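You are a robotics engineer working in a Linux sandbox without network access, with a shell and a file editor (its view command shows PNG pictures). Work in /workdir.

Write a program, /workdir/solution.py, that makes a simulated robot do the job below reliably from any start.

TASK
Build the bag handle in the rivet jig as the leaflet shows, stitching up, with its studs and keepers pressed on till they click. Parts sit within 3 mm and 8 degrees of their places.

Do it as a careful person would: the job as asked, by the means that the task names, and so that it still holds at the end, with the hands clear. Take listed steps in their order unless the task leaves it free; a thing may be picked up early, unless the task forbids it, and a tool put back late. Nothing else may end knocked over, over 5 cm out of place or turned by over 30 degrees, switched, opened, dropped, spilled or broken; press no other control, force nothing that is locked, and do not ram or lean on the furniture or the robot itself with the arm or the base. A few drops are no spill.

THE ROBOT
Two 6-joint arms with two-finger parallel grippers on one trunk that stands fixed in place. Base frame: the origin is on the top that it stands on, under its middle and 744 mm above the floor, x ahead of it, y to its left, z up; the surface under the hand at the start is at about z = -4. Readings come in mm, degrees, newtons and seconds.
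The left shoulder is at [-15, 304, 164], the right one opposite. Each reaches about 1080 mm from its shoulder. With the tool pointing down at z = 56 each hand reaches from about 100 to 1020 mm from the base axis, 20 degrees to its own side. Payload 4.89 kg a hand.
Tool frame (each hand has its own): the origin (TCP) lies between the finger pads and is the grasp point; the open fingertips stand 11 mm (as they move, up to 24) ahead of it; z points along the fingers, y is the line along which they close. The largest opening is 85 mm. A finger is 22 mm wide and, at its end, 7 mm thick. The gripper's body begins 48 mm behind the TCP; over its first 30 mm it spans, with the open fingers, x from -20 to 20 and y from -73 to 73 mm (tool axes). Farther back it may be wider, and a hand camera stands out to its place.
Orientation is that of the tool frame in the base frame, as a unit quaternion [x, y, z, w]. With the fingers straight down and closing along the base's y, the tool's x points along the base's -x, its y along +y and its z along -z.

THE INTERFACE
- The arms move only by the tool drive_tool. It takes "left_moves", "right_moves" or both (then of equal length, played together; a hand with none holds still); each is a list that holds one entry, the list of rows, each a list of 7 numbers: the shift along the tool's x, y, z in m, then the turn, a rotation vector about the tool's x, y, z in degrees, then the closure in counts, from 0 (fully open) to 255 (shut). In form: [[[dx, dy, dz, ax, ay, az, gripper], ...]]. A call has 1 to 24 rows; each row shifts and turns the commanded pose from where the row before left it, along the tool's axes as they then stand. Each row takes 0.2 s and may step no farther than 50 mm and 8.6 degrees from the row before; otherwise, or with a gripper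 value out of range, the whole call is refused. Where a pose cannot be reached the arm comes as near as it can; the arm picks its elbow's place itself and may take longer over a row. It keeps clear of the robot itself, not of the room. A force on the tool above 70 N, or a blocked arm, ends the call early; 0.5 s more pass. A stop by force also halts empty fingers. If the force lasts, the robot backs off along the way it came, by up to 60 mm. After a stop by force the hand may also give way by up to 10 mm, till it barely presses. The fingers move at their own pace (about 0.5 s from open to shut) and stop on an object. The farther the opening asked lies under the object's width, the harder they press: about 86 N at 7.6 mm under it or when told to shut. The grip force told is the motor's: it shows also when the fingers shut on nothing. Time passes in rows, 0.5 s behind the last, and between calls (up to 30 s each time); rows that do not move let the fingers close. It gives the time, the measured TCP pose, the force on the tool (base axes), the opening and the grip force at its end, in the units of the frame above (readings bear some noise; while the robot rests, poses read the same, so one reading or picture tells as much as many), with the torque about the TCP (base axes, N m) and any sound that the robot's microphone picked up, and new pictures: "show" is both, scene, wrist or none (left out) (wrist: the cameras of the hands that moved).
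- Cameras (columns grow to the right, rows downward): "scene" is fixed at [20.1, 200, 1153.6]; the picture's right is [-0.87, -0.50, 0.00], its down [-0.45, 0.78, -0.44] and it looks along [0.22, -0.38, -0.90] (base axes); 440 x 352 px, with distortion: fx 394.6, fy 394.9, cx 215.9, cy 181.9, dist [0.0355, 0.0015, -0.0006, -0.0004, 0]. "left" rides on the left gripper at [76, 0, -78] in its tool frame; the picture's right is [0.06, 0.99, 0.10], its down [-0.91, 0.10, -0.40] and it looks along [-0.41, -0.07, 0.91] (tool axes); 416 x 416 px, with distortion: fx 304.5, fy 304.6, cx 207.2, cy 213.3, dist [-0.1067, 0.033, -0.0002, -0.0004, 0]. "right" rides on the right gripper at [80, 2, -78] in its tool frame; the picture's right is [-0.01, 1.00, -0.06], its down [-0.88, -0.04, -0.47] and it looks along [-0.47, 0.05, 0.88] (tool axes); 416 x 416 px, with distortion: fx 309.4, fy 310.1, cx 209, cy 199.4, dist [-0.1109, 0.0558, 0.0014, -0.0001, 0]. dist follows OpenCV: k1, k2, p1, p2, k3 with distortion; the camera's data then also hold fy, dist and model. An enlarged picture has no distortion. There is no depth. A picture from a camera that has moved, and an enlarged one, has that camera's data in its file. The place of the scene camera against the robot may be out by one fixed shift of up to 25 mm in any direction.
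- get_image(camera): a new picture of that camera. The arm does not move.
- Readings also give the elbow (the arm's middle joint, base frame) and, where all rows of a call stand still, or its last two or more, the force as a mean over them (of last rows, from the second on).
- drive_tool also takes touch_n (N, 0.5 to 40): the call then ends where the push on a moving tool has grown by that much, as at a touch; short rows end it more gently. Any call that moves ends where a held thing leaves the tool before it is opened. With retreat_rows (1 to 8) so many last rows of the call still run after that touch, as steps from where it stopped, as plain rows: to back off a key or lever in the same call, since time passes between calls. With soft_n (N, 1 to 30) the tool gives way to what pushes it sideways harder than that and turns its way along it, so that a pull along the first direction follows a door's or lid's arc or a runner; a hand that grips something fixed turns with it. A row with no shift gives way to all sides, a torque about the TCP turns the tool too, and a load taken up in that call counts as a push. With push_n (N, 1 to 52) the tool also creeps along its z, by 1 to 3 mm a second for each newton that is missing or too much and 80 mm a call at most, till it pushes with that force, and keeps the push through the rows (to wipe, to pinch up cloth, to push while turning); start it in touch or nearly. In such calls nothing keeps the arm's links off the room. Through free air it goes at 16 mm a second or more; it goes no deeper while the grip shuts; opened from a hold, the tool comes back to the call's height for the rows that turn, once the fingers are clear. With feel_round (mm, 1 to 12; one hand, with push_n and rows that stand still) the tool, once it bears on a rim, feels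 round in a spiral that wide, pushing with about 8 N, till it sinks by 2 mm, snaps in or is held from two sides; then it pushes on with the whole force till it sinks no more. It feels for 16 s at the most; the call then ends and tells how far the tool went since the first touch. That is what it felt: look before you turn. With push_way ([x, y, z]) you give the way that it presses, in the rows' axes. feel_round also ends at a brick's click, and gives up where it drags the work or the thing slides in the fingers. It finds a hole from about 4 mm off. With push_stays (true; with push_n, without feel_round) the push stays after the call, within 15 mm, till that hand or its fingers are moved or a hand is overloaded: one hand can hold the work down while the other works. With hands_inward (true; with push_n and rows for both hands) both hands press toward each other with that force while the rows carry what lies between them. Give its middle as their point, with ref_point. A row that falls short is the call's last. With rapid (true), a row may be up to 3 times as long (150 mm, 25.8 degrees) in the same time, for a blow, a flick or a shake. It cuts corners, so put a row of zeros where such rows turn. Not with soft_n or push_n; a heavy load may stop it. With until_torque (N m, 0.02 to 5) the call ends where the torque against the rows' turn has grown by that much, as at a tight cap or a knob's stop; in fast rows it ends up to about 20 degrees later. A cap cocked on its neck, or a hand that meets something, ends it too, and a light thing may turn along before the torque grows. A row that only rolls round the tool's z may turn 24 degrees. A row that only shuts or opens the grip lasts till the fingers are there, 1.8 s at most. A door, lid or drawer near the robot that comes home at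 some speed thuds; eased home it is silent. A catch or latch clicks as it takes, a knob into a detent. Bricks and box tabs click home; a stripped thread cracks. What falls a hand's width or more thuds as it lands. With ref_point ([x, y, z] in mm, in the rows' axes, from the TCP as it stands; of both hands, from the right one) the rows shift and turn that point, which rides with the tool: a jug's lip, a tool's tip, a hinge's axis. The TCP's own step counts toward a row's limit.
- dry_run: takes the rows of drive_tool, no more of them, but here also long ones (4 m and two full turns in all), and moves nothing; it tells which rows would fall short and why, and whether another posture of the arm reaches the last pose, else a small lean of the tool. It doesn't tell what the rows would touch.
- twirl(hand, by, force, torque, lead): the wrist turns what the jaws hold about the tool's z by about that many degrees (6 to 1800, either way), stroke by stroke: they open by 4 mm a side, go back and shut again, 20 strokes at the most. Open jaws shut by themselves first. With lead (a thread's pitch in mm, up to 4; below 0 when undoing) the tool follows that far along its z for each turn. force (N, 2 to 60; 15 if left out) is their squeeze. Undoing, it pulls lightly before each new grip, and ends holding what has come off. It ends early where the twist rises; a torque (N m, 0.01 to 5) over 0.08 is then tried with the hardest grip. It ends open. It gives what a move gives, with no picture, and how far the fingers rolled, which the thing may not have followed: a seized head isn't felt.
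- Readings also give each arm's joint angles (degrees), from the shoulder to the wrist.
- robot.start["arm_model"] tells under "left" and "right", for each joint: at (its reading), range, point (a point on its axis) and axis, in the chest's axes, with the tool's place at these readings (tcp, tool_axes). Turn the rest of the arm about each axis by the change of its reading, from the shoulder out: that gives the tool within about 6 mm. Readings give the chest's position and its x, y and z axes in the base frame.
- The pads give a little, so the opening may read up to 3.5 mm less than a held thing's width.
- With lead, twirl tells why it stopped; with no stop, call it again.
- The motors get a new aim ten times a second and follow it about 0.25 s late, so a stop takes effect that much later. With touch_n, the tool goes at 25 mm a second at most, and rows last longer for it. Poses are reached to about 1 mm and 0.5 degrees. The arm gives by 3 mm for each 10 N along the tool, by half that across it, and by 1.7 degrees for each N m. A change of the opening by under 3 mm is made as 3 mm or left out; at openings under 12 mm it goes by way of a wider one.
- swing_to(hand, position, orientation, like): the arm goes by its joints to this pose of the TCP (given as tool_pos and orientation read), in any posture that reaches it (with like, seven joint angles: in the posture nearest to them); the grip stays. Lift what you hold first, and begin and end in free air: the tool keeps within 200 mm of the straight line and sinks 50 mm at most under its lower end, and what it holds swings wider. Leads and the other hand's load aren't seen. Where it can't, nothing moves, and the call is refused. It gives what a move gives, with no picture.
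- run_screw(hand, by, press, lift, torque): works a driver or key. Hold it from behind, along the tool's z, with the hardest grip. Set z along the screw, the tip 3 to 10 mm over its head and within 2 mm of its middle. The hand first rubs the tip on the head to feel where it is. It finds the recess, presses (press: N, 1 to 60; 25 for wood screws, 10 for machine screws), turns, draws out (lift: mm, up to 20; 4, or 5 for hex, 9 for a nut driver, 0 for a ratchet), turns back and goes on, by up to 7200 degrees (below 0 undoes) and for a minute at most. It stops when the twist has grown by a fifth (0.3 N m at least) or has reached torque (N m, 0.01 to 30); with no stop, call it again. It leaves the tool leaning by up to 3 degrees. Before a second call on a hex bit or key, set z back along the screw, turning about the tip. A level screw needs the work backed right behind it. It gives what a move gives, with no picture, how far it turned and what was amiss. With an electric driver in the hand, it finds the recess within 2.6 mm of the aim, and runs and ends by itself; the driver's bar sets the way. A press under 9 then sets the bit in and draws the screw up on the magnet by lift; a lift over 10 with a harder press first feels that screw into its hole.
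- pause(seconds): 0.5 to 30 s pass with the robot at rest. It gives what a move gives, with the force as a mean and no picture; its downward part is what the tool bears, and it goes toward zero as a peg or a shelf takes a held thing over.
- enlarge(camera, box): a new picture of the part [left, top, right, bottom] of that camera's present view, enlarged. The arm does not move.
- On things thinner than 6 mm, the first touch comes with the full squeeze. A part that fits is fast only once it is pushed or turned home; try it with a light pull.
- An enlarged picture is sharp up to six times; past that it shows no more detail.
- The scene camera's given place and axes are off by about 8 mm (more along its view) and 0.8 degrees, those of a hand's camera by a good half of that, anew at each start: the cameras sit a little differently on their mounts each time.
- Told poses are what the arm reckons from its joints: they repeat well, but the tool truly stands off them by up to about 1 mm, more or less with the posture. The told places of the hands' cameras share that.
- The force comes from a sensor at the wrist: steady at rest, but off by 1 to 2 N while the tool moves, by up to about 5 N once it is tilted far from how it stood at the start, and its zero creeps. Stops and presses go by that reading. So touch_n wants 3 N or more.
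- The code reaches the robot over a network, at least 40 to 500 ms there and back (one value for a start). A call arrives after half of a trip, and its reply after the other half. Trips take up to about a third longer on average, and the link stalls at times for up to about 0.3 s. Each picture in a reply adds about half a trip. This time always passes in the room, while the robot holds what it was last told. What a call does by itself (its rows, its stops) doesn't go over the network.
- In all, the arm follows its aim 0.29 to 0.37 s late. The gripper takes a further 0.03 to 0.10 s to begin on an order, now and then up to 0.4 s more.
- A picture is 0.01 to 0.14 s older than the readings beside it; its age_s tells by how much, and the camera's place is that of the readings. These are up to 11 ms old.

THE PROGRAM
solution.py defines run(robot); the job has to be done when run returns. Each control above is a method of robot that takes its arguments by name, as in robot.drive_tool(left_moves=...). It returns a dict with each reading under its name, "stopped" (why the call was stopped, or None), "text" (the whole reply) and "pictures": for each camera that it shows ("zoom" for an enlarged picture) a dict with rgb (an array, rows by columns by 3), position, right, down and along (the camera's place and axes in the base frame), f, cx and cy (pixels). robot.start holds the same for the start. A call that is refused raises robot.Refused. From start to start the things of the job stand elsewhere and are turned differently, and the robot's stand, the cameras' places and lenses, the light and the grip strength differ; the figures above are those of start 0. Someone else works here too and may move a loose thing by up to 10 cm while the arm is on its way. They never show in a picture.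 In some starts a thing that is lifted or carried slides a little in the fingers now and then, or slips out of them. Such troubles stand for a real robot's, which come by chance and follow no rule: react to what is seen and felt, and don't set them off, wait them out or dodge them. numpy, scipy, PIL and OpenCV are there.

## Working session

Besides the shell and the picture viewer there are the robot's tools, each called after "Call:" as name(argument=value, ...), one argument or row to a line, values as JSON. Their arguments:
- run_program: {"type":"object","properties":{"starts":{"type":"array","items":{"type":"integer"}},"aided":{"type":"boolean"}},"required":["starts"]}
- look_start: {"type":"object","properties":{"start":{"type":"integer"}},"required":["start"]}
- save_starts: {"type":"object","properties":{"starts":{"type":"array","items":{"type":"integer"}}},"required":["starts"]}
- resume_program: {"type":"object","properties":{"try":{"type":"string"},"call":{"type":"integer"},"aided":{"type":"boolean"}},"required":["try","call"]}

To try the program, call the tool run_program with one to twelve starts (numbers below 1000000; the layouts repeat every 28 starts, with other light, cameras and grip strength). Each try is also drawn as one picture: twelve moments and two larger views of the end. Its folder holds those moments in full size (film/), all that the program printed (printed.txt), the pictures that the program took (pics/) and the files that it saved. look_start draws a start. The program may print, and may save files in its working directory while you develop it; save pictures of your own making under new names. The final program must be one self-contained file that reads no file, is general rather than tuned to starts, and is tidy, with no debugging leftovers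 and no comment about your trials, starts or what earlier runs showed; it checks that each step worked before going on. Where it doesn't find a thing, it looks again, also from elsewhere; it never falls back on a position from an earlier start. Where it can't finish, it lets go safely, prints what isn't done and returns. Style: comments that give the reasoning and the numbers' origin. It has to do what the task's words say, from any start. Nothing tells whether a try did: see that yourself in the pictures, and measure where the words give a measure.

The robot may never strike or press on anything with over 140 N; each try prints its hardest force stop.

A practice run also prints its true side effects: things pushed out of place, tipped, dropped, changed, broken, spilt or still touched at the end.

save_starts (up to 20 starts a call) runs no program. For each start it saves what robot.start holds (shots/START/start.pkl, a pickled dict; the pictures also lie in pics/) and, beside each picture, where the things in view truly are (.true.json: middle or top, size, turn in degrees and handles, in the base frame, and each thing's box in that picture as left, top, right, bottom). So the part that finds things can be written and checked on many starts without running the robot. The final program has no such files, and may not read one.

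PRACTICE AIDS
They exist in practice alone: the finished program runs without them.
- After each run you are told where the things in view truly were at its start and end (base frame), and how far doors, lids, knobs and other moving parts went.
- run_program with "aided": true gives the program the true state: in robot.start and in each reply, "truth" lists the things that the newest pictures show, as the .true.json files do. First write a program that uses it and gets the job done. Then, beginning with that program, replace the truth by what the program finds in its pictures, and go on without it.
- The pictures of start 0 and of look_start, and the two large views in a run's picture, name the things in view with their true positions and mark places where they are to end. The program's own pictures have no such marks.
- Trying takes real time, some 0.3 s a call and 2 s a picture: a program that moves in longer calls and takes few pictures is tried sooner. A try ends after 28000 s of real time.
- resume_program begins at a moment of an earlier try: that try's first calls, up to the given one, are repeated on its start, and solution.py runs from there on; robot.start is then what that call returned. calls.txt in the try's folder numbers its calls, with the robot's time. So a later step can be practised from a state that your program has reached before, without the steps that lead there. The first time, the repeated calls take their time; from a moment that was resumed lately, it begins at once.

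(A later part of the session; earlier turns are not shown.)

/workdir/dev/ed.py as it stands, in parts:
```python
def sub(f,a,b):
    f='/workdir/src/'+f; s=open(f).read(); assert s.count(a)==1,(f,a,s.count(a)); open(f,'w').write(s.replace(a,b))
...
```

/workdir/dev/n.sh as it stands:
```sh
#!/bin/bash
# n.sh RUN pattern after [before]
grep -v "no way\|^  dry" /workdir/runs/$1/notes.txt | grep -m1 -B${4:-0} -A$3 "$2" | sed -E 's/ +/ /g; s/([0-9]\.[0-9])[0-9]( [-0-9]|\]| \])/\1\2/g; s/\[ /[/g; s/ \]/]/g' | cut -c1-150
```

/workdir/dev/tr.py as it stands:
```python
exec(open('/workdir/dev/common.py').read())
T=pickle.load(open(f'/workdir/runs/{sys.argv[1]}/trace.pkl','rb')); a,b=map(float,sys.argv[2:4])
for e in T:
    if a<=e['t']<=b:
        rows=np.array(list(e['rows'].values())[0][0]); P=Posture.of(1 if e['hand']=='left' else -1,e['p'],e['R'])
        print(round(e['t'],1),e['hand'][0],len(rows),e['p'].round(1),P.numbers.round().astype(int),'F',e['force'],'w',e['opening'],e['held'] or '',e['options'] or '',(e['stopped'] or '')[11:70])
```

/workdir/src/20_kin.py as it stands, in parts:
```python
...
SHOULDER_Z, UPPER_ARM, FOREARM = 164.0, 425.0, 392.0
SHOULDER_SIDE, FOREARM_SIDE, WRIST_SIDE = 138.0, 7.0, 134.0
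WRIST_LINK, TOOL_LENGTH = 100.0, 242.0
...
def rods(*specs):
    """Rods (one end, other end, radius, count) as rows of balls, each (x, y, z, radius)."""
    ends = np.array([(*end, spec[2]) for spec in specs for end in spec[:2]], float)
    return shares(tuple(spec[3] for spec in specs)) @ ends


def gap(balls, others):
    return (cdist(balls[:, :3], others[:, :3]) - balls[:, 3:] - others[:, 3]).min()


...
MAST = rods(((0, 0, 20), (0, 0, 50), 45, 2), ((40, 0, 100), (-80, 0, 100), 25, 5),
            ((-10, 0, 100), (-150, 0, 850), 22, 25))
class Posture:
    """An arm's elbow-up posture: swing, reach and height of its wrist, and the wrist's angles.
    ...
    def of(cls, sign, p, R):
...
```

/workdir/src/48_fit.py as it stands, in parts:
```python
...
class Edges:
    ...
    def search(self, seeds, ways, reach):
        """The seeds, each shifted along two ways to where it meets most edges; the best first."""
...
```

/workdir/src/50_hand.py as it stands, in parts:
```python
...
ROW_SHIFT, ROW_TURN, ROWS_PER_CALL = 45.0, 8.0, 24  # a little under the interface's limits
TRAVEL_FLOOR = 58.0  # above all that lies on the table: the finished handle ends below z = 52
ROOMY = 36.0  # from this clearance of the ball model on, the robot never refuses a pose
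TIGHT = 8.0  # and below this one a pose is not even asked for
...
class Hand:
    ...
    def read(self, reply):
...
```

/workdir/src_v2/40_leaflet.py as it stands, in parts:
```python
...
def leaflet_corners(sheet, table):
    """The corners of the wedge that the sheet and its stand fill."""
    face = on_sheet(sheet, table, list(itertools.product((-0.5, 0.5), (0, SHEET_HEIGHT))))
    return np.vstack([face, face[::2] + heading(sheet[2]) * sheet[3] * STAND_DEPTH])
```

Call:
run_program(
  starts=[207,208,213,214,215,216,217,218],
)

```text
start 207: the program ran to its end; ended at 1104 s after 726 calls; force stops 0; side effects: none; picture: runs/046_start207/film.png
truly, at the start (base frame, mm): beige lining strip middle [244.0, 264.0, 15.0], turned 163.0 degrees; red core strip middle [291.0, 384.0, 15.0], turned 139.0 degrees; stitched black top strip middle [267.0, 321.0, 15.0], turned -22.0 degrees; brown ring tab middle [249.0, -433.0, 16.0], turned -94.0 degrees; brass rivet post middle [359.0, -242.0, 6.0], turned -162.0 degrees; brass rivet post middle [343.0, -120.0, 6.0], turned 164.0 degrees; brass rivet post middle [424.0, -112.0, 6.0], turned 51.0 degrees; brass rivet post middle [177.0, -13.0, 6.0], turned -125.0 degrees; brass keeper middle [380.0, -322.0, 2.0], turned 71.0 degrees; brass keeper middle [443.0, -451.0, 2.0], turned 151.0 degrees; silver dome stud middle [370.0, -163.0, 3.0], turned -95.0 degrees; silver dome stud middle [342.0, -38.0, 3.0], turned -76.0 degrees; silver dome stud middle [354.0, -398.0, 3.0], turned -145.0 degrees; silver dome stud middle [197.0, -318.0, 3.0], turned 68.0 degrees; silver dome stud middle [204.0, -34.0, 3.0], turned -172.0 degrees; leaflet middle [613.0, -159.0, 135.0], turned -103.0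 degrees
truly, at the end (base frame, mm): beige lining strip middle [273.0, -64.0, 21.0], turned 86.0 degrees; red core strip middle [273.0, -64.0, 25.0], turned 86.0 degrees; stitched black top strip middle [273.0, -64.0, 29.0], turned -93.0 degrees; brown ring tab middle [282.0, 83.0, 25.0], turned 87.0 degrees; brown ring tab middle [264.0, -212.0, 25.0], turned -94.0 degrees; brass keeper middle [267.0, -155.0, 27.0], turned 87.0 degrees; brass keeper middle [278.0, 28.0, 27.0], turned 86.0 degrees; silver dome stud middle [269.0, -122.0, 38.0], turned -75.0 degrees; silver dome stud middle [265.0, -190.0, 38.0], turned -90.0 degrees; silver dome stud middle [281.0, 62.0, 38.0], turned -138.0 degrees; silver dome stud middle [273.0, -64.0, 38.0], turned 71.0 degrees; silver dome stud middle [276.0, -7.0, 38.0], turned -134.0 degrees; leather rest middle [274.0, 318.0, 5.0], turned -113.0 degrees; tab rest middle [217.0, -416.0, 5.0], turned -92.0 degrees; leaflet middle [613.0, -159.0, 135.0], turned -103.0 degrees
Trying again: the ring tab could not be got between the fingers.
Trying again: the keeper slipped out of the fingers.
Trying again: the keeper was not gripped as planned.
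Trying again: the keeper was not gripped as planned.
Trying again: the keeper slipped out of the fingers.
The handle is built; all studs and keepers have clicked.

start 208: the program ran to its end; ended at 1143 s after 627 calls; force stops 0; side effects: none; picture: runs/046_start208/film.png
truly, at the start (base frame, mm): beige lining strip middle [212.0, 215.0, 12.0], turned 30.0 degrees; red core strip middle [134.0, 301.0, 12.0], turned -148.0 degrees; stitched black top strip middle [168.0, 259.0, 12.0], turned 31.0 degrees; brown ring tab middle [276.0, -442.0, 11.0], turned -107.0 degrees; brown ring tab middle [335.0, -427.0, 11.0], turned -75.0 degrees; brass rivet post middle [618.0, -341.0, 1.0], turned -107.0 degrees; brass rivet post middle [432.0, 68.0, 1.0], turned 92.0 degrees; brass rivet post middle [430.0, -396.0, 1.0], turned 163.0 degrees; brass rivet post middle [368.0, -157.0, 1.0], turned -130.0 degrees; brass keeper middle [284.0, -537.0, -3.0], turned 76.0 degrees; brass keeper middle [503.0, -315.0, -3.0], turned 21.0 degrees; silver dome stud middle [466.0, -318.0, -2.0], turned 58.0 degrees; silver dome stud middle [397.0, -545.0, -2.0], turned 9.0 degrees; silver dome stud middle [539.0, -357.0, -2.0], turned 34.0 degrees; silver dome stud middle [406.0, -431.0, -2.0], turned -30.0 degrees; leaflet middle [602.0, 25.0, 122.0], turned -81.0 degrees
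truly, at the end (base frame, mm): beige lining strip middle [264.0, -93.0, 14.0], turned -76.0 degrees; red core strip middle [264.0, -93.0, 18.0], turned 104.0 degrees; stitched black top strip middle [264.0, -95.0, 21.0], turned 104.0 degrees; brown ring tab middle [298.0, -224.0, 18.0], turned -76.0 degrees; brown ring tab middle [231.0, 36.0, 18.0], turned 103.0 degrees; brass keeper middle [244.0, -14.0, 20.0], turned -75.0 degrees; brass keeper middle [285.0, -175.0, 20.0], turned 105.0 degrees; silver dome stud middle [265.0, -94.0, 29.0], turned 44.0 degrees; silver dome stud middle [237.0, 17.0, 29.0], turned 64.0 degrees; silver dome stud middle [293.0, -205.0, 29.0], turned -66.0 degrees; tab rest middle [310.0, -434.0, 0.0], turned -75.0 degrees; leather rest middle [170.0, 259.0, 1.0], turned -48.0 degrees
Trying again: the rivet post slipped out of the fingers.
Trying again: the rivet post slipped out of the fingers.
The handle is built; all studs and keepers have clicked.

start 213: the program ran to its end; ended at 834 s after 579 calls; force stops 0; side effects: none; picture: runs/046_start213/film.png
truly, at the start (base frame, mm): beige lining strip middle [217.0, 172.0, 16.0], turned 46.0 degrees; red core strip middle [145.0, 259.0, 16.0], turned -136.0 degrees; stitched black top strip middle [172.0, 215.0, 16.0], turned -136.0 degrees; brown ring tab middle [369.0, -462.0, 17.0], turned -66.0 degrees; brown ring tab middle [427.0, -437.0, 17.0], turned -66.0 degrees; brass rivet post middle [348.0, -42.0, 7.0], turned 95.0 degrees; brass rivet post middle [473.0, -179.0, 7.0], turned -107.0 degrees; brass rivet post middle [420.0, -313.0, 7.0], turned 34.0 degrees; brass rivet post middle [318.0, -474.0, 7.0], turned -173.0 degrees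; brass rivet post middle [175.0, -346.0, 7.0], turned -128.0 degrees; brass keeper middle [449.0, -261.0, 3.0], turned 63.0 degrees; brass keeper middle [227.0, -124.0, 3.0], turned -71.0 degrees; silver dome stud middle [246.0, -252.0, 4.0], turned 95.0 degrees; silver dome stud middle [399.0, -51.0, 4.0], turned 32.0 degrees; silver dome stud middle [228.0, -612.0, 4.0], turned 166.0 degrees; silver dome stud middle [495.0, -519.0, 4.0], turned -22.0 degrees
truly, at the end (base frame, mm): beige lining strip middle [305.0, -135.0, 22.0], turned -76.0 degrees; red core strip middle [305.0, -135.0, 26.0], turned 104.0 degrees; stitched black top strip middle [305.0, -135.0, 30.0], turned -76.0 degrees; brown ring tab middle [341.0, -280.0, 26.0], turned -76.0 degrees; brown ring tab middle [269.0, 10.0, 26.0], turned 104.0 degrees; brass rivet post middle [306.0, -135.0, 28.0], turned 83.0 degrees; brass rivet post middle [320.0, -191.0, 28.0], turned -133.0 degrees; brass rivet post middle [291.0, -78.0, 28.0], turned 93.0 degrees; brass rivet post middle [336.0, -259.0, 28.0], turned -68.0 degrees; brass keeper middle [283.0, -45.0, 28.0], turned 104.0 degrees; brass keeper middle [328.0, -225.0, 28.0], turned -76.0 degrees; silver dome stud middle [336.0, -259.0, 39.0], turned 4.0 degrees; silver dome stud middle [291.0, -78.0, 39.0], turned 31.0 degrees; silver dome stud middle [320.0, -191.0, 39.0], turned -74.0 degrees; silver dome stud middle [306.0, -135.0, 39.0], turned 50.0 degrees; silver dome stud middle [274.0, -11.0, 39.0], turned 2.0 degrees
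The handle is built; all studs and keepers have clicked.

start 214: the program ran to its end; ended at 837 s after 521 calls; force stops 0; side effects: none; picture: runs/046_start214/film.png
truly, at the start (base frame, mm): stitched black top strip middle [129.0, 155.0, 16.0], turned -172.0 degrees; red core strip middle [106.0, 265.0, 16.0], turned -173.0 degrees; beige lining strip middle [118.0, 212.0, 16.0], turned -171.0 degrees; brown ring tab middle [285.0, -472.0, 17.0], turned -65.0 degrees; brown ring tab middle [337.0, -439.0, 17.0], turned -34.0 degrees; brass rivet post middle [357.0, -85.0, 7.0], turned 110.0 degrees; brass rivet post middle [558.0, -473.0, 7.0], turned -29.0 degrees; brass keeper middle [454.0, -490.0, 3.0], turned -162.0 degrees; silver dome stud middle [77.0, -206.0, 4.0], turned 3.0 degrees; silver dome stud middle [375.0, -593.0, 4.0], turned -90.0 degrees; silver dome stud middle [331.0, -141.0, 4.0], turned 179.0 degrees; silver dome stud middle [292.0, -609.0, 4.0], turned -20.0 degrees; silver dome stud middle [140.0, -101.0, 4.0], turned 174.0 degrees; leaflet middle [581.0, -1.0, 132.0], turned -81.0 degrees; tab rest middle [307.0, -451.0, 6.0], turned -64.0 degrees
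truly, at the end (base frame, mm): stitched black top strip middle [233.0, -117.0, 22.0], turned 102.0 degrees; beige lining strip middle [233.0, -117.0, 30.0], turned 102.0 degrees; brown ring tab middle [202.0, 30.0, 26.0], turned 102.0 degrees; brown ring tab middle [265.0, -264.0, 26.0], turned -78.0 degrees; brass keeper middle [253.0, -208.0, 28.0], turned -78.0 degrees; brass keeper middle [213.0, -25.0, 28.0], turned -78.0 degrees; silver dome stud middle [206.0, 9.0, 39.0], turned -50.0 degrees; silver dome stud middle [260.0, -242.0, 39.0], turned -33.0 degrees; silver dome stud middle [233.0, -117.0, 39.0], turned -175.0 degrees; silver dome stud middle [221.0, -59.0, 39.0], turned 81.0 degrees; silver dome stud middle [245.0, -174.0, 39.0], turned 175.0 degrees; tab rest middle [307.0, -451.0, 6.0], turned -64.0 degrees
The handle is built; all studs and keepers have clicked.

start 215: the program ran to its end; ended at 897 s after 552 calls; force stops 0; side effects: none; picture: runs/046_start215/film.png
truly, at the start (base frame, mm): stitched black top strip middle [205.0, 219.0, 18.0], turned 3.0 degrees; red core strip middle [184.0, 333.0, 18.0], turned -175.0 degrees; beige lining strip middle [197.0, 276.0, 18.0], turned -175.0 degrees; brass rivet post middle [412.0, 27.0, 7.0], turned 77.0 degrees; brass keeper middle [445.0, -64.0, 3.0], turned -76.0 degrees; brass keeper middle [584.0, -287.0, 3.0], turned 79.0 degrees; silver dome stud middle [403.0, -462.0, 4.0], turned 159.0 degrees; silver dome stud middle [483.0, -219.0, 4.0], turned 80.0 degrees; silver dome stud middle [480.0, -369.0, 4.0], turned 130.0 degrees; leaflet middle [626.0, 18.0, 128.0], turned -78.0 degrees
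truly, at the end (base frame, mm): stitched black top strip middle [305.0, -36.0, 21.0], turned -80.0 degrees; red core strip middle [305.0, -35.0, 24.0], turned 100.0 degrees; beige lining strip middle [305.0, -35.0, 27.0], turned -80.0 degrees; brown ring tab middle [329.0, -169.0, 24.0], turned -80.0 degrees; brown ring tab middle [281.0, 98.0, 24.0], turned 100.0 degrees; brass rivet post middle [296.0, 17.0, 25.0], turned 15.0 degrees; brass keeper middle [319.0, -119.0, 26.0], turned -80.0 degrees; brass keeper middle [290.0, 48.0, 26.0], turned 100.0 degrees; silver dome stud middle [324.0, -150.0, 36.0], turned -100.0 degrees; silver dome stud middle [314.0, -88.0, 36.0], turned 30.0 degrees; silver dome stud middle [305.0, -36.0, 36.0], turned 100.0 degrees; silver dome stud middle [285.0, 78.0, 36.0], turned 154.0 degrees; silver dome stud middle [296.0, 17.0, 36.0], turned -145.0 degrees; tab rest middle [211.0, -291.0, 7.0], turned -107.0 degrees; leather rest middle [197.0, 276.0, 7.0], turned -82.0 degrees
The handle is built; all studs and keepers have clicked.

start 216: the program ran to its end; ended at 1009 s after 555 calls; force stops 0; side effects: none; picture: runs/046_start216/film.png
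truly, at the start (base frame, mm): beige lining strip middle [262.0, 236.0, 13.0], turned -6.0 degrees; red core strip middle [270.0, 366.0, 13.0], turned 0.0 degrees; stitched black top strip middle [267.0, 298.0, 13.0], turned 180.0 degrees; brown ring tab middle [291.0, -439.0, 14.0], turned -53.0 degrees; brown ring tab middle [339.0, -402.0, 14.0], turned -52.0 degrees; brass rivet post middle [502.0, -466.0, 4.0], turned 175.0 degrees; brass rivet post middle [410.0, 29.0, 4.0], turned -79.0 degrees; brass rivet post middle [301.0, -528.0, 4.0], turned 40.0 degrees; brass rivet post middle [525.0, -332.0, 4.0], turned 103.0 degrees; brass keeper middle [583.0, -471.0, 0.0], turned 64.0 degrees; brass keeper middle [195.0, -162.0, 0.0], turned 60.0 degrees; silver dome stud middle [379.0, -33.0, 1.0], turned -180.0 degrees; silver dome stud middle [439.0, -213.0, 1.0], turned 26.0 degrees; silver dome stud middle [461.0, -399.0, 1.0], turned 50.0 degrees; silver dome stud middle [269.0, -484.0, 1.0], turned 137.0 degrees; silver dome stud middle [435.0, -97.0, 1.0], turned -173.0 degrees
truly, at the end (base frame, mm): beige lining strip middle [300.0, -60.0, 18.0], turned -80.0 degrees; red core strip middle [300.0, -60.0, 21.0], turned -80.0 degrees; stitched black top strip middle [300.0, -61.0, 25.0], turned -80.0 degrees; brown ring tab middle [275.0, 78.0, 21.0], turned 100.0 degrees; brown ring tab middle [325.0, -199.0, 21.0], turned -80.0 degrees; brass keeper middle [316.0, -148.0, 24.0], turned 101.0 degrees; brass keeper middle [285.0, 25.0, 24.0], turned 100.0 degrees; silver dome stud middle [321.0, -180.0, 34.0], turned 140.0 degrees; silver dome stud middle [289.0, -6.0, 34.0], turned 68.0 degrees; silver dome stud middle [310.0, -115.0, 34.0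], turned 139.0 degrees; silver dome stud middle [278.0, 59.0, 34.0], turned 152.0 degrees; silver dome stud middle [300.0, -60.0, 34.0], turned -173.0 degrees; tab rest middle [313.0, -418.0, 3.0], turned -53.0 degrees; leather rest middle [267.0, 300.0, 3.0], turned -95.0 degrees
The handle is built; all studs and keepers have clicked.

start 217: the program ran to its end; ended at 880 s after 568 calls; force stops 1, the hardest at 70 N; side effects: none; picture: runs/046_start217/film.png
truly, at the start (base frame, mm): beige lining strip middle [295.0, 310.0, 17.0], turned 19.0 degrees; red core strip middle [286.0, 374.0, 17.0], turned 3.0 degrees; stitched black top strip middle [297.0, 248.0, 17.0], turned -160.0 degrees; brown ring tab middle [276.0, -363.0, 16.0], turned -68.0 degrees; brown ring tab middle [327.0, -328.0, 16.0], turned -63.0 degrees; brass rivet post middle [460.0, -82.0, 7.0], turned -94.0 degrees; brass rivet post middle [447.0, 6.0, 7.0], turned 130.0 degrees; brass keeper middle [653.0, -370.0, 3.0], turned -145.0 degrees; brass keeper middle [327.0, -493.0, 3.0], turned -46.0 degrees; silver dome stud middle [513.0, -410.0, 3.0], turned 173.0 degrees; silver dome stud middle [403.0, 26.0, 3.0], turned -88.0 degrees; silver dome stud middle [508.0, -157.0, 3.0], turned 119.0 degrees; silver dome stud middle [498.0, -299.0, 3.0], turned 37.0 degrees; silver dome stud middle [416.0, -374.0, 3.0], turned -120.0 degrees; leaflet middle [651.0, 37.0, 130.0], turned -83.0 degrees
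truly, at the end (base frame, mm): beige lining strip middle [312.0, -37.0, 21.0], turned -85.0 degrees; stitched black top strip middle [312.0, -36.0, 28.0], turned 95.0 degrees; brown ring tab middle [301.0, 105.0, 24.0], turned 95.0 degrees; brown ring tab middle [324.0, -178.0, 24.0], turned -85.0 degrees; brass rivet post middle [317.0, -93.0, 26.0], turned -140.0 degrees; brass rivet post middle [313.0, -37.0, 26.0], turned -163.0 degrees; brass keeper middle [319.0, -125.0, 26.0], turned -85.0 degrees; brass keeper middle [305.0, 52.0, 26.0], turned 95.0 degrees; silver dome stud middle [303.0, 85.0, 37.0], turned 91.0 degrees; tab rest middle [298.0, -340.0, 6.0], turned -63.0 degrees; leather rest middle [292.0, 314.0, 6.0], turned -86.0 degrees
The handle is built; all studs and keepers have clicked.

start 218: the program ran to its end; ended at 915 s after 548 calls; force stops 0; side effects: none; picture: runs/046_start218/film.png
truly, at the start (base frame, mm): stitched black top strip middle [235.0, 198.0, 17.0], turned 9.0 degrees; red core strip middle [224.0, 316.0, 17.0], turned -161.0 degrees; beige lining strip middle [226.0, 252.0, 17.0], turned 11.0 degrees; brown ring tab middle [367.0, -497.0, 18.0], turned -41.0 degrees; brown ring tab middle [413.0, -459.0, 18.0], turned -32.0 degrees; brass rivet post middle [469.0, -145.0, 8.0], turned 136.0 degrees; brass rivet post middle [504.0, -180.0, 8.0], turned -140.0 degrees; brass rivet post middle [199.0, -551.0, 8.0], turned 35.0 degrees; brass keeper middle [292.0, -665.0, 4.0], turned -149.0 degrees; brass keeper middle [555.0, -381.0, 4.0], turned -165.0 degrees; silver dome stud middle [430.0, -183.0, 5.0], turned 47.0 degrees; silver dome stud middle [315.0, -619.0, 5.0], turned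 -139.0 degrees; leaflet middle [655.0, -68.0, 141.0], turned -75.0 degrees
truly, at the end (base frame, mm): stitched black top strip middle [318.0, -136.0, 22.0], turned -79.0 degrees; red core strip middle [317.0, -135.0, 25.0], turned 101.0 degrees; beige lining strip middle [318.0, -135.0, 28.0], turned -79.0 degrees; brown ring tab middle [293.0, -1.0, 25.0], turned 101.0 degrees; brown ring tab middle [342.0, -271.0, 25.0], turned -80.0 degrees; brass keeper middle [302.0, -50.0, 27.0], turned -80.0 degrees; brass keeper middle [333.0, -219.0, 27.0], turned -79.0 degrees; silver dome stud middle [296.0, -20.0, 37.0], turned 104.0 degrees; silver dome stud middle [339.0, -251.0, 37.0], turned -88.0 degrees; silver dome stud middle [328.0, -189.0, 37.0], turned -125.0 degrees; tab rest middle [385.0, -475.0, 7.0], turned -40.0 degrees; leather rest middle [226.0, 257.0, 7.0], turned -84.0 degrees
The handle is built; all studs and keepers have clicked.
```

```bash
cd /workdir && for r in 046_start217 043_start205 043_start210; do grep -B3 -A3 "above 70\|70 N\|force stop\|too high" runs/$r/notes.txt | sed -E 's/ +/ /g' | cut -c1-200 | head -16; echo; done; dev/n.sh 046_start207 "MISHAP the keeper" 36 5 | grep -v "^view" | cut -c1-120
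```

```text
 press 22 [317.9 -93.8 67.3] [-0.8 1.1 20.8]
 press 32 [318.6 -94.4 66.9] [-2.6 1.9 32.2]
 press 42 [318.7 -94.9 66.7] [-3.3 2.5 41.6]
 >> 657.8 heard: snap | stopped in row 6 (left hand): the force on the tool passed its limit at 70 N (the readings are from after the stop)
 press 50 [318.4 -94.5 66.6] [-0.4 0.7 3.1]
 eased [318.4 -94.5 66.6] [-0.4 0.6 3.5]
hover stud 0.95 [ 415.63 -373.37 -2.54] right 0 15 0 (160, 0, 0) t 664.8

 press 22 [255.5 -90.8 63.9] [-0.3 0.6 21.4]
 press 32 [255.9 -90.9 63.4] [-0.4 2.5 31.4]
 press 42 [256.6 -91.9 63.3] [-0.9 3.9 42.8]
 >> 606.0 heard: snap | stopped in row 6 (left hand): the force on the tool passed its limit at 70 N (the readings are from after the stop)
 press 50 [255.5 -90.8 63.6] [-0.9 0.6 3.4]
 eased [255.3 -90.8 63.6] [-0.7 0.7 3.6]
hover stud 0.98 [452.22 46.42 -8.74] left 0 15 0 (140, 0, 0) t 613.6
--
 press 32 [270.5 -23.1 63.5] [-2.7 1. 31.1]
 >> 649.4 heard: snap
 press 42 [270.6 -23.2 63.2] [-6.1 5.1 43.3]
 >> 650.4 stopped in row 2 (left hand): the force on the tool passed its limit at 70 N (the readings are from after the stop)
 eased [270.4 -22.6 63.3] [-1.2 0.6 3.1]
hover stud 0.98 [ 411.54 -278.87 -8.74] left 0 15 0 (200, 0, 0) t 656.9
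inspect 78 stud [ 410.14 -278.53 -8.77] [-1.41 0.34 -0.04] yaw -0.0 slant 0.0 trust 0.65 0.8 

 press 12 [289.5 -56.1 69.3] [-1.2 0.4 12.5]
 press 22 [289.9 -56.3 69.1] [-1.5 1.1 21.5]
 press 32 [290.2 -56.4 68.9] [-2.8 2.3 31.6]
 >> 572.1 heard: snap | stopped in row 6 (left hand): the force on the tool passed its limit at 70 N (the readings are from after the stop)
 press 42 [289.4 -55.7 68.8] [-1.5 0.5 2.5]
 eased [289.4 -55.9 68.8] [-1.7 0.9 3.6]
hover stud 0.97 [ 356.99 -481.89 -2.84] right 0 15 0 (100, 0, 0) t 579.2

hover keeper 0.99 [443.7 -450.8 -3.3] right 0 32 0 (180, 0, 0) t 850.9
inspect 98 keeper [442.9 -450.2 -3.5] [-0.7 0.65 -0.1] yaw -0.31 slant 0.0 trust 0.9 0.9 
 grip [0.6 0.3 0.4] w 0.0 16.4 [-0.2 0. 0.1] [0.4 -0.8 26.5]
held 99 [1.2 -0.1 26.8] [0.8 -0.0 0.37] [-0.1 3.01 0.0] trust 0.5 0.84 w 33.6
 >> 864.4 stopped in row 24 (right hand): the held thing left the tool
MISHAP the keeper slipped out of the fingers [297.4 11.4 80.8] 864.4
hover keeper 1.0 [297.4 11.5 5.02] right 0 12 -7 (270, 0, 0) t 879.6
inspect 102 keeper [321.5 2.82 11.0] [24.1 -8.7 6.] yaw -77.77 slant 88.88 trust 0.0 0.82 stray
hover keeper 0.82 [321.5 2.82 11.0] right 0 32 0 (0, 0, 0) t 884.3
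inspect 103 keeper [321.6 2.88 11.1] [0.0 0.07 0.0] yaw 0.04 slant 88.88 trust 0.6 0.66 stray
 grip [-0.2 -0.4 -0.1] w 0.0 16.9 [-0.4 0.1 -0.3] [6.5 -0.4 17.0]
 >> 901.6 stopped in row 21 (right hand): touch
set down keeper [428.4 -115.3 2.78] 88.6 216 901.6
hover keeper 1.0 [428.4 -115.3 2.7] right 0 32 0 (0, -60, 0) t 907.3
inspect 104 keeper [427.7 -114.9 2.74] [-0.7 0.37 0.0] yaw -0.1 slant 90.0 trust 0.6 0.66 stray
 >> 913.1 the right forearm leant on something, up to 51 N
 >> 914.7 the right forearm leant on something, up to 81 N | stopped in row 1 (right hand): the arm was blocked (forearm
 grip [-0.8 6.94 14.6] w -3.0 0.2 [-3.3 -0.8 2.2] [-13.6 6.31 36.1]
MISHAP the keeper was not gripped as planned [408.3 -98.8 32.7] 916.7
hover keeper 1.0 [427.7 -114.9 2.7] right 0 32 0 (0, -40, 0) t 934.7
inspect 107 keeper [427.9 -107.4 2.63] [0.2 7.51 -0.0] yaw -0.38 slant 90.01 trust 0.6 0.63 stray
 grip [0.6 0.49 -0.2] w -3.5 0.1 [-2.2 -0.6 1.4] [-0.8 0.62 23.9]
MISHAP the keeper was not gripped as planned [415.1 -100.1 21.4] 941.7
hover keeper 1.0 [427.9 -107.4 2.7] right 0 32 0 (180, 0, 0) t 958.3
inspect 110 keeper [432.0 -127.9 -3.4] [4.0 -20.5 -6.1] yaw 31.58 slant 0.03 trust 0.0 0.08 stray
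hover keeper 0.57 [377.5 -70.7 -3.3] right 0 32 0 (180, 0, 0) t 961.5
inspect 111 keeper [384.0 -73.5 2.92] [6.5 -2.8 6.31] yaw -3.98 slant 91.55 trust 0.5 0.81 stray
hover keeper 0.81 [384.0 -73.5 2.92] right 0 32 0 (0, -40, 0) t 971.2
inspect 112 keeper [384.3 -73.7 2.92] [0.3 -0.1 -0.0] yaw -0.13 slant 91.55 trust 0.7 0.7 stray
 grip [-0.0 0.65 0.4] w 0.0 20.8 [-1.8 -0.2 2.] [-0.1 0.5 24.8]
 >> 982.3 heard: thud | stopped in row 5 (right hand): the held thing left the tool
MISHAP the keeper slipped out of the fingers [359.9 -98.3 128.6] 982.3
hover keeper 1.0 [367.8 -103.3 2.7] right 0 32 0 (0, -40, 0) t 1010.5
inspect 115 keeper [359.5 -84.2 8.91] [-8.2 19.0 6.21] yaw -58.82 slant 179.4 trust 0.0 0.92 stray
```

```bash
cd /workdir && grep -h "leant\|blocked" runs/0[34]*/notes.txt | cut -c1-250 | sort | uniq | head -20; grep -l "leant\|blocked" runs/0[34]*/notes.txt; python3 dev/tr.py 046_start207 905 921; cat src/20_kin.py
```

```text
   >> 1657.3 the left wrist leant on something, up to 23 N | stopped in row 23 (left hand): the arm was blocked (hand on something outside)
   >> 1660.2 the left wrist leant on something, up to 24 N | stopped in row 3 (left hand): the arm was blocked (hand on something outside)
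   >> 186.0 stopped in row 4 (left hand): the arm was blocked (arm near the other arm)
   >> 2376.8 the right forearm leant on something, up to 70 N
   >> 2379.9 the right forearm leant on something, up to 70 N
   >> 2390.5 the left forearm leant on something, up to 71 N | stopped in row 4 (left hand): the arm was blocked (forearm on something outside)
   >> 2396.3 the left forearm leant on something, up to 6 N
   >> 2397.4 the left forearm leant on something, up to 4 N
   >> 2399.2 the left forearm leant on something, up to 4 N
   >> 366.4 the left forearm leant on something, up to 77 N | stopped in row 12 (left hand): the arm was blocked (forearm on something outside)
   >> 367.6 the left forearm leant on something, up to 32 N
   >> 369.2 the left forearm leant on something, up to 5 N
   >> 589.7 the right wrist leant on something, up to 80 N | stopped in row 16 (right hand): the arm was blocked (hand on something outside)
   >> 590.9 the right wrist leant on something, up to 43 N
   >> 592.6 the right wrist leant on something, up to 12 N
   >> 913.1 the right forearm leant on something, up to 51 N
   >> 914.7 the right forearm leant on something, up to 81 N | stopped in row 1 (right hand): the arm was blocked (forearm on something outside)
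travel off left stopped in row 4 (left hand): the arm was blocked (arm near the other arm); the commanded pose is now the measured one [ 19.51 -33.53 -64.16]
runs/033_start0/notes.txt
runs/037_start16/notes.txt
runs/039_start10/notes.txt
runs/043_start208/notes.txt
runs/044_start208/notes.txt
runs/046_start207/notes.txt
907.3 r 12 [366.8 -84.8  45.6] [ -57  424  167   12  149 -103] F [-3.3 -0.9  2.2] w 45.1   
911.7 r 9 [395.7 -98.9  27.5] [ -53  420  148   18  148 -111] F [-3.1 -0.8  2.4] w 45.1  {'touch_n': 8} 
913.1 r 4 [ 409.  -104.5   20.1] [ -51  418  141   21  147 -115] F [-3.4 -0.8  2.6] w 45.1  {'touch_n': 6} 
914.7 r 1 [408.3 -98.8  32.8] [ -51  421  153   21  148 -114] F [-3.4 -1.   2. ] w 33.6   row 1 (right hand): the arm was blocked (forearm on somethi
915.6 r 1 [408.3 -98.8  32.7] [ -51  421  153   21  148 -114] F [-3.5 -0.9  2.3] w 37.2   
916.7 r 1 [408.3 -98.8  32.7] [ -51  421  153   21  148 -114] F [-3.3 -0.8  2.2] w 30.5   
917.8 r 1 [408.3 -98.8  32.7] [ -51  421  153   21  148 -114] F [-3.3 -1.3  2. ] w 38.4   
919.3 r 4 [389.1 -89.6  45.3] [ -54  424  166   17  149 -109] F [-3.6 -1.1  2.2] w 38.4   
# ---------------------------------------------------------------------------------------------
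# Kinematics and clearance
# ---------------------------------------------------------------------------------------------
# Link lengths as robot.start["arm_model"] gives them. The right arm mirrors the left one in y.
ARM_FOOT = np.array([60.0, 420.0, 0.0])
SHOULDER_Z, UPPER_ARM, FOREARM = 164.0, 425.0, 392.0
SHOULDER_SIDE, FOREARM_SIDE, WRIST_SIDE = 138.0, 7.0, 134.0
WRIST_LINK, TOOL_LENGTH = 100.0, 242.0


@functools.lru_cache
def shares(counts):
    return linalg.block_diag(*(np.linspace((1, 0), (0, 1), count) for count in counts))


def rods(*specs):
    """Rods (one end, other end, radius, count) as rows of balls, each (x, y, z, radius)."""
    ends = np.array([(*end, spec[2]) for spec in specs for end in spec[:2]], float)
    return shares(tuple(spec[3] for spec in specs)) @ ends


def gap(balls, others):
    return (cdist(balls[:, :3], others[:, :3]) - balls[:, 3:] - others[:, 3]).min()


def flat_gap(balls, others):
    """The gap as seen from above."""
    return gap(balls * (1, 1, 0, 1), others * (1, 1, 0, 1))


# The camera mast between the arms: foot, bracket and pole, measured in hand-camera pictures.
MAST = rods(((0, 0, 20), (0, 0, 50), 45, 2), ((40, 0, 100), (-80, 0, 100), 25, 5),
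            ((-10, 0, 100), (-150, 0, 850), 22, 25))


class Posture:
    """An arm's elbow-up posture: swing, reach and height of its wrist, and the wrist's angles.

    Paths are straight lines in these six numbers, so they never wind a joint past its end.
    """

    def __init__(self, sign, numbers):
        self.numbers = np.asarray(numbers, float)
        swing, reach, height, pitch, bend, roll = map(float, numbers)
        out, side = heading(swing), heading(swing - 90)
        wrist = ARM_FOOT + reach * out + WRIST_SIDE * side + height * UP
        axes = aim(swing, pitch) @ turn("x", 90 - bend)
        link = -axes[:, 0]
        mirror = np.array([1.0, sign, 1.0, 1.0])
        self.R = axes @ turn("z", -roll) * np.outer(mirror[:3], mirror[:3])
        self.p = wrist * mirror[:3] + TOOL_LENGTH * self.R[:, 2]

        hub, knuckle = ARM_FOOT + SHOULDER_Z * UP, wrist - WRIST_LINK * link
        ahead, above = (knuckle - hub) @ out, knuckle[2] - SHOULDER_Z
        span = math.hypot(ahead, above)
        # 8 mm short of the stretched arm, and some degrees inside the joints' ranges.
        self.valid = (150 < span < UPPER_ARM + FOREARM - 8 and ahead > 20 and reach > 80
                      and abs(swing) < 165 and abs(roll) < 167 and 25 < bend < 155)
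        lean = math.atan2(ahead, above) - math.acos(
            min((UPPER_ARM ** 2 + span ** 2 - FOREARM ** 2) / (2 * UPPER_ARM * span), 1.0))
        elbow = hub + UPPER_ARM * (out * math.sin(lean) + UP * math.cos(lean))
        cuff = knuckle - (WRIST_SIDE - FOREARM_SIDE) * side
        self.inner = mirror * rods(
            (ARM_FOOT, ARM_FOOT + 20 * UP, 75, 2), (hub - 100 * UP, hub + 20 * UP, 60, 5),
            (hub + 38 * side, hub + 158 * side, 60, 5),
            (hub + SHOULDER_SIDE * side, elbow + SHOULDER_SIDE * side, 50, 14))
        self.middle = mirror * rods((elbow + 27 * side, elbow + 147 * side, 55, 4),
                                    (elbow + FOREARM_SIDE * side, cuff, 38, 12))
        self.outer = mirror * rods((cuff - 28 * side, knuckle, 40, 5),
                                   (knuckle - 10 * link, wrist + 10 * link, 40, 4))

    @classmethod
    def of(cls, sign, p, R):
        mirror = np.array([1.0, sign, 1.0])
        wrist = (p - TOOL_LENGTH * R[:, 2]) * mirror - ARM_FOOT
        x, z = R[:, 0] * mirror, R[:, 2] * mirror
        reach = np.sqrt(max(wrist[:2] @ wrist[:2] - WRIST_SIDE ** 2, 0))
        swing = bearing(wrist) + bearing((reach, WRIST_SIDE))
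        out, side = heading(swing), heading(swing - 90)
        pitch = np.arctan2(z @ out, -z[2])
        link = out * np.cos(pitch) + UP * np.sin(pitch)
        roll = np.arctan2(x @ np.cross(z, link), -x @ link)
        return cls(sign, [swing, reach, wrist[2], *np.degrees([pitch, np.arccos(z @ side), roll])])
```

```bash
cd /workdir && cat dev/common.py | head -20; cat > dev/lean.py <<'E'
exec(open('/workdir/dev/common.py').read())
import re
for run,t in [('046_start207',913.1),('046_start207',914.7),('043_start208',2376.8),('043_start208',2390.5),('044_start208',2376.8),('044_start208',2390.5),('037_start16',366.4),('037_start16',589.7),('039_start10',366.4),('039_start10',589.7),('039_start10',1657.3)]:
    notes=open(f'/workdir/runs/{run}/notes.txt').read()
    m=re.search(rf'>> {t} the (\w+) (\w+) leant',notes)
    if not m: continue
    T=pickle.load(open(f'/workdir/runs/{run}/trace.pkl','rb'))
    e=min(T,key=lambda e:abs(e['t']-t))
    P=Posture.of(1 if e['hand']=='left' else -1,e['p'],e['R'])
    print(run,t,m.groups(),e['p'],P.numbers.round())
    for nm in ('inner','middle','outer'):
        b=getattr(P,nm); i=(b[:,2]-b[:,3]).argmin() if nm!='inner' else -1
        print('  ',nm,'lowest',b[i].round(), 'mast gap',round(gap(b,MAST)))
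    s=re.search(r'^leaflet \[(.*?)\]',notes,re.M)
    if s:
        sheet=np.array(s.group(1).split(),float); F=ConvexHull(leaflet_corners(sheet,-4)).equations
        b=np.vstack([P.middle,P.outer]); print('   leaflet',sheet,((b[:,:3]@F[:,:3].T+F[:,3]).max(1)-b[:,3]).min())
E
python3 dev/lean.py
```

```text
import pickle,glob,re,json,os,sys,time
for f in sorted(glob.glob('/workdir/src/*.py')): exec(compile(open(f).read(),f,'exec'))
np.set_printoptions(precision=2,suppress=True,linewidth=200)
class FakeHand:
    def __init__(s,e): s.p,s.R,s.opening=e['p'],e['R'],e['opening']; s.camera_error=np.array(e.get('error',np.zeros(6))); s.grey=e.get('grey'); s.name=e['hand']; s.sign=1 if s.name=='left' else -1
def pic_of(e): return Picture(FakeHand(e),e['data'])
def surveys(pat='runs/009_*'):
    for f in sorted(glob.glob('/workdir/'+pat+'/**/survey.pkl',recursive=True)):
        log,truth=pickle.load(open(f,'rb')); yield int(re.search(r'start(\d+)',f)[1]),log,truth
def tile(ims,cols,out='/workdir/out/a.png',labels=None):
    ims=[np.ascontiguousarray(np.uint8(np.clip(i if i.ndim==3 else np.dstack([i]*3),0,255))[:,:,::-1]) for i in ims]
    h=max(i.shape[0] for i in ims); w=max(i.shape[1] for i in ims)
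    ims=[cv2.copyMakeBorder(i,0,h-i.shape[0]+1,0,w-i.shape[1]+1,cv2.BORDER_CONSTANT) for i in ims]
    if labels:
        for i,l in zip(ims,labels): cv2.putText(i,str(l),(2,11),0,0.38,(0,255,255),1)
    while len(ims)%cols: ims.append(ims[0]*0)
    cv2.imwrite(out,np.vstack([np.hstack(ims[i:i+cols]) for i in range(0,len(ims),cols)]))
_T={}
def truth_of(s):
    if not _T:
046_start207 913.1 ('right', 'forearm') [ 409.  -104.5   20.1] [ -51.  418.  141.   21.  147. -115.]
   inner lowest [ 124. -124.  493.   50.] mast gap 157
   middle lowest [ 260. -164.  105.   38.] mast gap 153
   outer lowest [156. -91. 101.  40.] mast gap 83
   leaflet [ 526.19 -138.15  -13.37  433.03] 211.331480406833
046_start207 914.7 ('right', 'forearm') [408.3 -98.8  32.8] [ -51.  421.  153.   21.  148. -114.]
   inner lowest [ 113. -133.  502.   50.] mast gap 158
   middle lowest [ 260. -160.  117.   38.] mast gap 150
   outer lowest [155. -87. 113.  40.] mast gap 80
   leaflet [ 526.19 -138.15  -13.37  433.03] 218.44960090453816
043_start208 2376.8 ('right', 'forearm') [400.8  69.   27.6] [ -61.  524.  149.   29.  145. -124.]
   inner lowest [ 82. -92. 466.  50.] mast gap 110
   middle lowest [264. -33. 100.  38.] mast gap 97
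   outer lowest [148.  20.  95.  40.] mast gap 45
   leaflet [507.71   6.45   8.72 401.37] 206.56039978064675
044_start208 2390.5 ('left', 'forearm') [ 365.  -137.9   17.4] [-35. 423. 137.  50.  51. 152.]
   inner lowest [241. 128. 450.  50.] mast gap 195
   middle lowest [352. 210.  60.  38.] mast gap 252
   outer lowest [274. 110.  53.  40.] mast gap 198
037_start16 366.4 ('left', 'forearm') [ 447.8 -167.1   91.9] [-35. 460. 162.  70.  58. 142.]
   inner lowest [245. 126. 445.  50.] mast gap 195
   middle lowest [407. 173.  68.  38.] mast gap 253
   outer lowest [332.  70.  59.  40.] mast gap 239
   leaflet [520.36 -22.84   7.5  430.3 ] 54.817869918481165
037_start16 589.7 ('right', 'wrist') [ 465.5 -263.9   62.9] [ 17. 547.  45. -95.  57.  41.]
   inner lowest [ 399. -377.  452.   50.] mast gap 199
   middle lowest [ 595. -571.  144.   38.] mast gap 520
   outer lowest [ 622. -447.   35.   40.] mast gap 671
   leaflet [520.36 -22.84   7.5  430.3 ] 178.53685700398677
039_start10 1657.3 ('left', 'wrist') [173.7 140.4 127.8] [   1.  277.   42. -117.   52.   77.]
   inner lowest [304. 288. 514.  50.] mast gap 186
   middle lowest [382. 421. 131.  38.] mast gap 399
   outer lowest [336. 293.  33.  40.] mast gap 357
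   leaflet [505.83 107.28   9.02 433.52] 91.77532280689701
```

```bash
cd /workdir && cat > /tmp/e.py <<'E'
exec(open('/workdir/dev/ed.py').read())
sub('20_kin.py','''WRIST_LINK, TOOL_LENGTH = 100.0, 242.0
''','''WRIST_LINK, TOOL_LENGTH = 100.0, 242.0
FOREARM_END = 36.0  # the forearm's shell runs on this far past the wrist's first joint
TRAVEL_FLOOR = 58.0  # above all that lies on the table: the finished handle ends below z = 52
''')
sub('50_hand.py','''TRAVEL_FLOOR = 58.0  # above all that lies on the table: the finished handle ends below z = 52
''','')
sub('20_kin.py','''        # 8 mm short of the stretched arm, and some degrees inside the joints' ranges.
        self.valid = (150 < span < UPPER_ARM + FOREARM - 8 and ahead > 20 and reach > 80
                      and abs(swing) < 165 and abs(roll) < 167 and 25 < bend < 155)
''','')
sub('20_kin.py','''        self.inner = mirror * rods(
''','''        stump = cuff + (knuckle - WRIST_SIDE * side - elbow) * FOREARM_END / FOREARM
        # 8 mm short of the stretched arm, some degrees inside the joints' ranges, and off the table.
        self.valid = (150 < span < UPPER_ARM + FOREARM - 8 and ahead > 20 and reach > 80
                      and abs(swing) < 165 and abs(roll) < 167 and 25 < bend < 155
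                      and min(stump[2], cuff[2], height) - 38 > TRAVEL_FLOOR)
        self.inner = mirror * rods(
''')
sub('20_kin.py','''(elbow + FOREARM_SIDE * side, cuff, 38, 12))''','''(elbow + FOREARM_SIDE * side, stump, 38, 13))''')
E
python3 /tmp/e.py; cat > dev/lean2.py <<'E'
exec(open('/workdir/dev/common.py').read())
# which recorded poses would now be invalid, and the lowest link clearance without contact
for d in sorted(glob.glob('/workdir/runs/04[0-9]*')+glob.glob('/workdir/runs/03[3-9]*')):
    try: T=pickle.load(open(d+'/trace.pkl','rb'))
    except: continue
    bad=[]
    for e in T:
        P=Posture.of(1 if e['hand']=='left' else -1,e['p'],e['R'])
        b=np.vstack([P.middle,P.outer]); low=(b[:,2]-b[:,3]).min()
        if low<58: bad.append((round(low),round(e['t']),e['held']))
    if bad: print(d.split('/')[-1],len(bad),min(bad,key=lambda x:x[0]),end='; ')
E
python3 dev/lean2.py
```

```text
033_start0 4 (29, 303, None); 037_start16 16 (-7, 593, None); 038_start13 3 (40, 536, None); 039_start10 4 (-7, 1657, 'black'); 040_start203 2 (46, 604, None); 043_start208 5 (24, 2380, None); 044_start208 26 (-13, 2390, None); 046_start207 6 (31, 913, None); 
```

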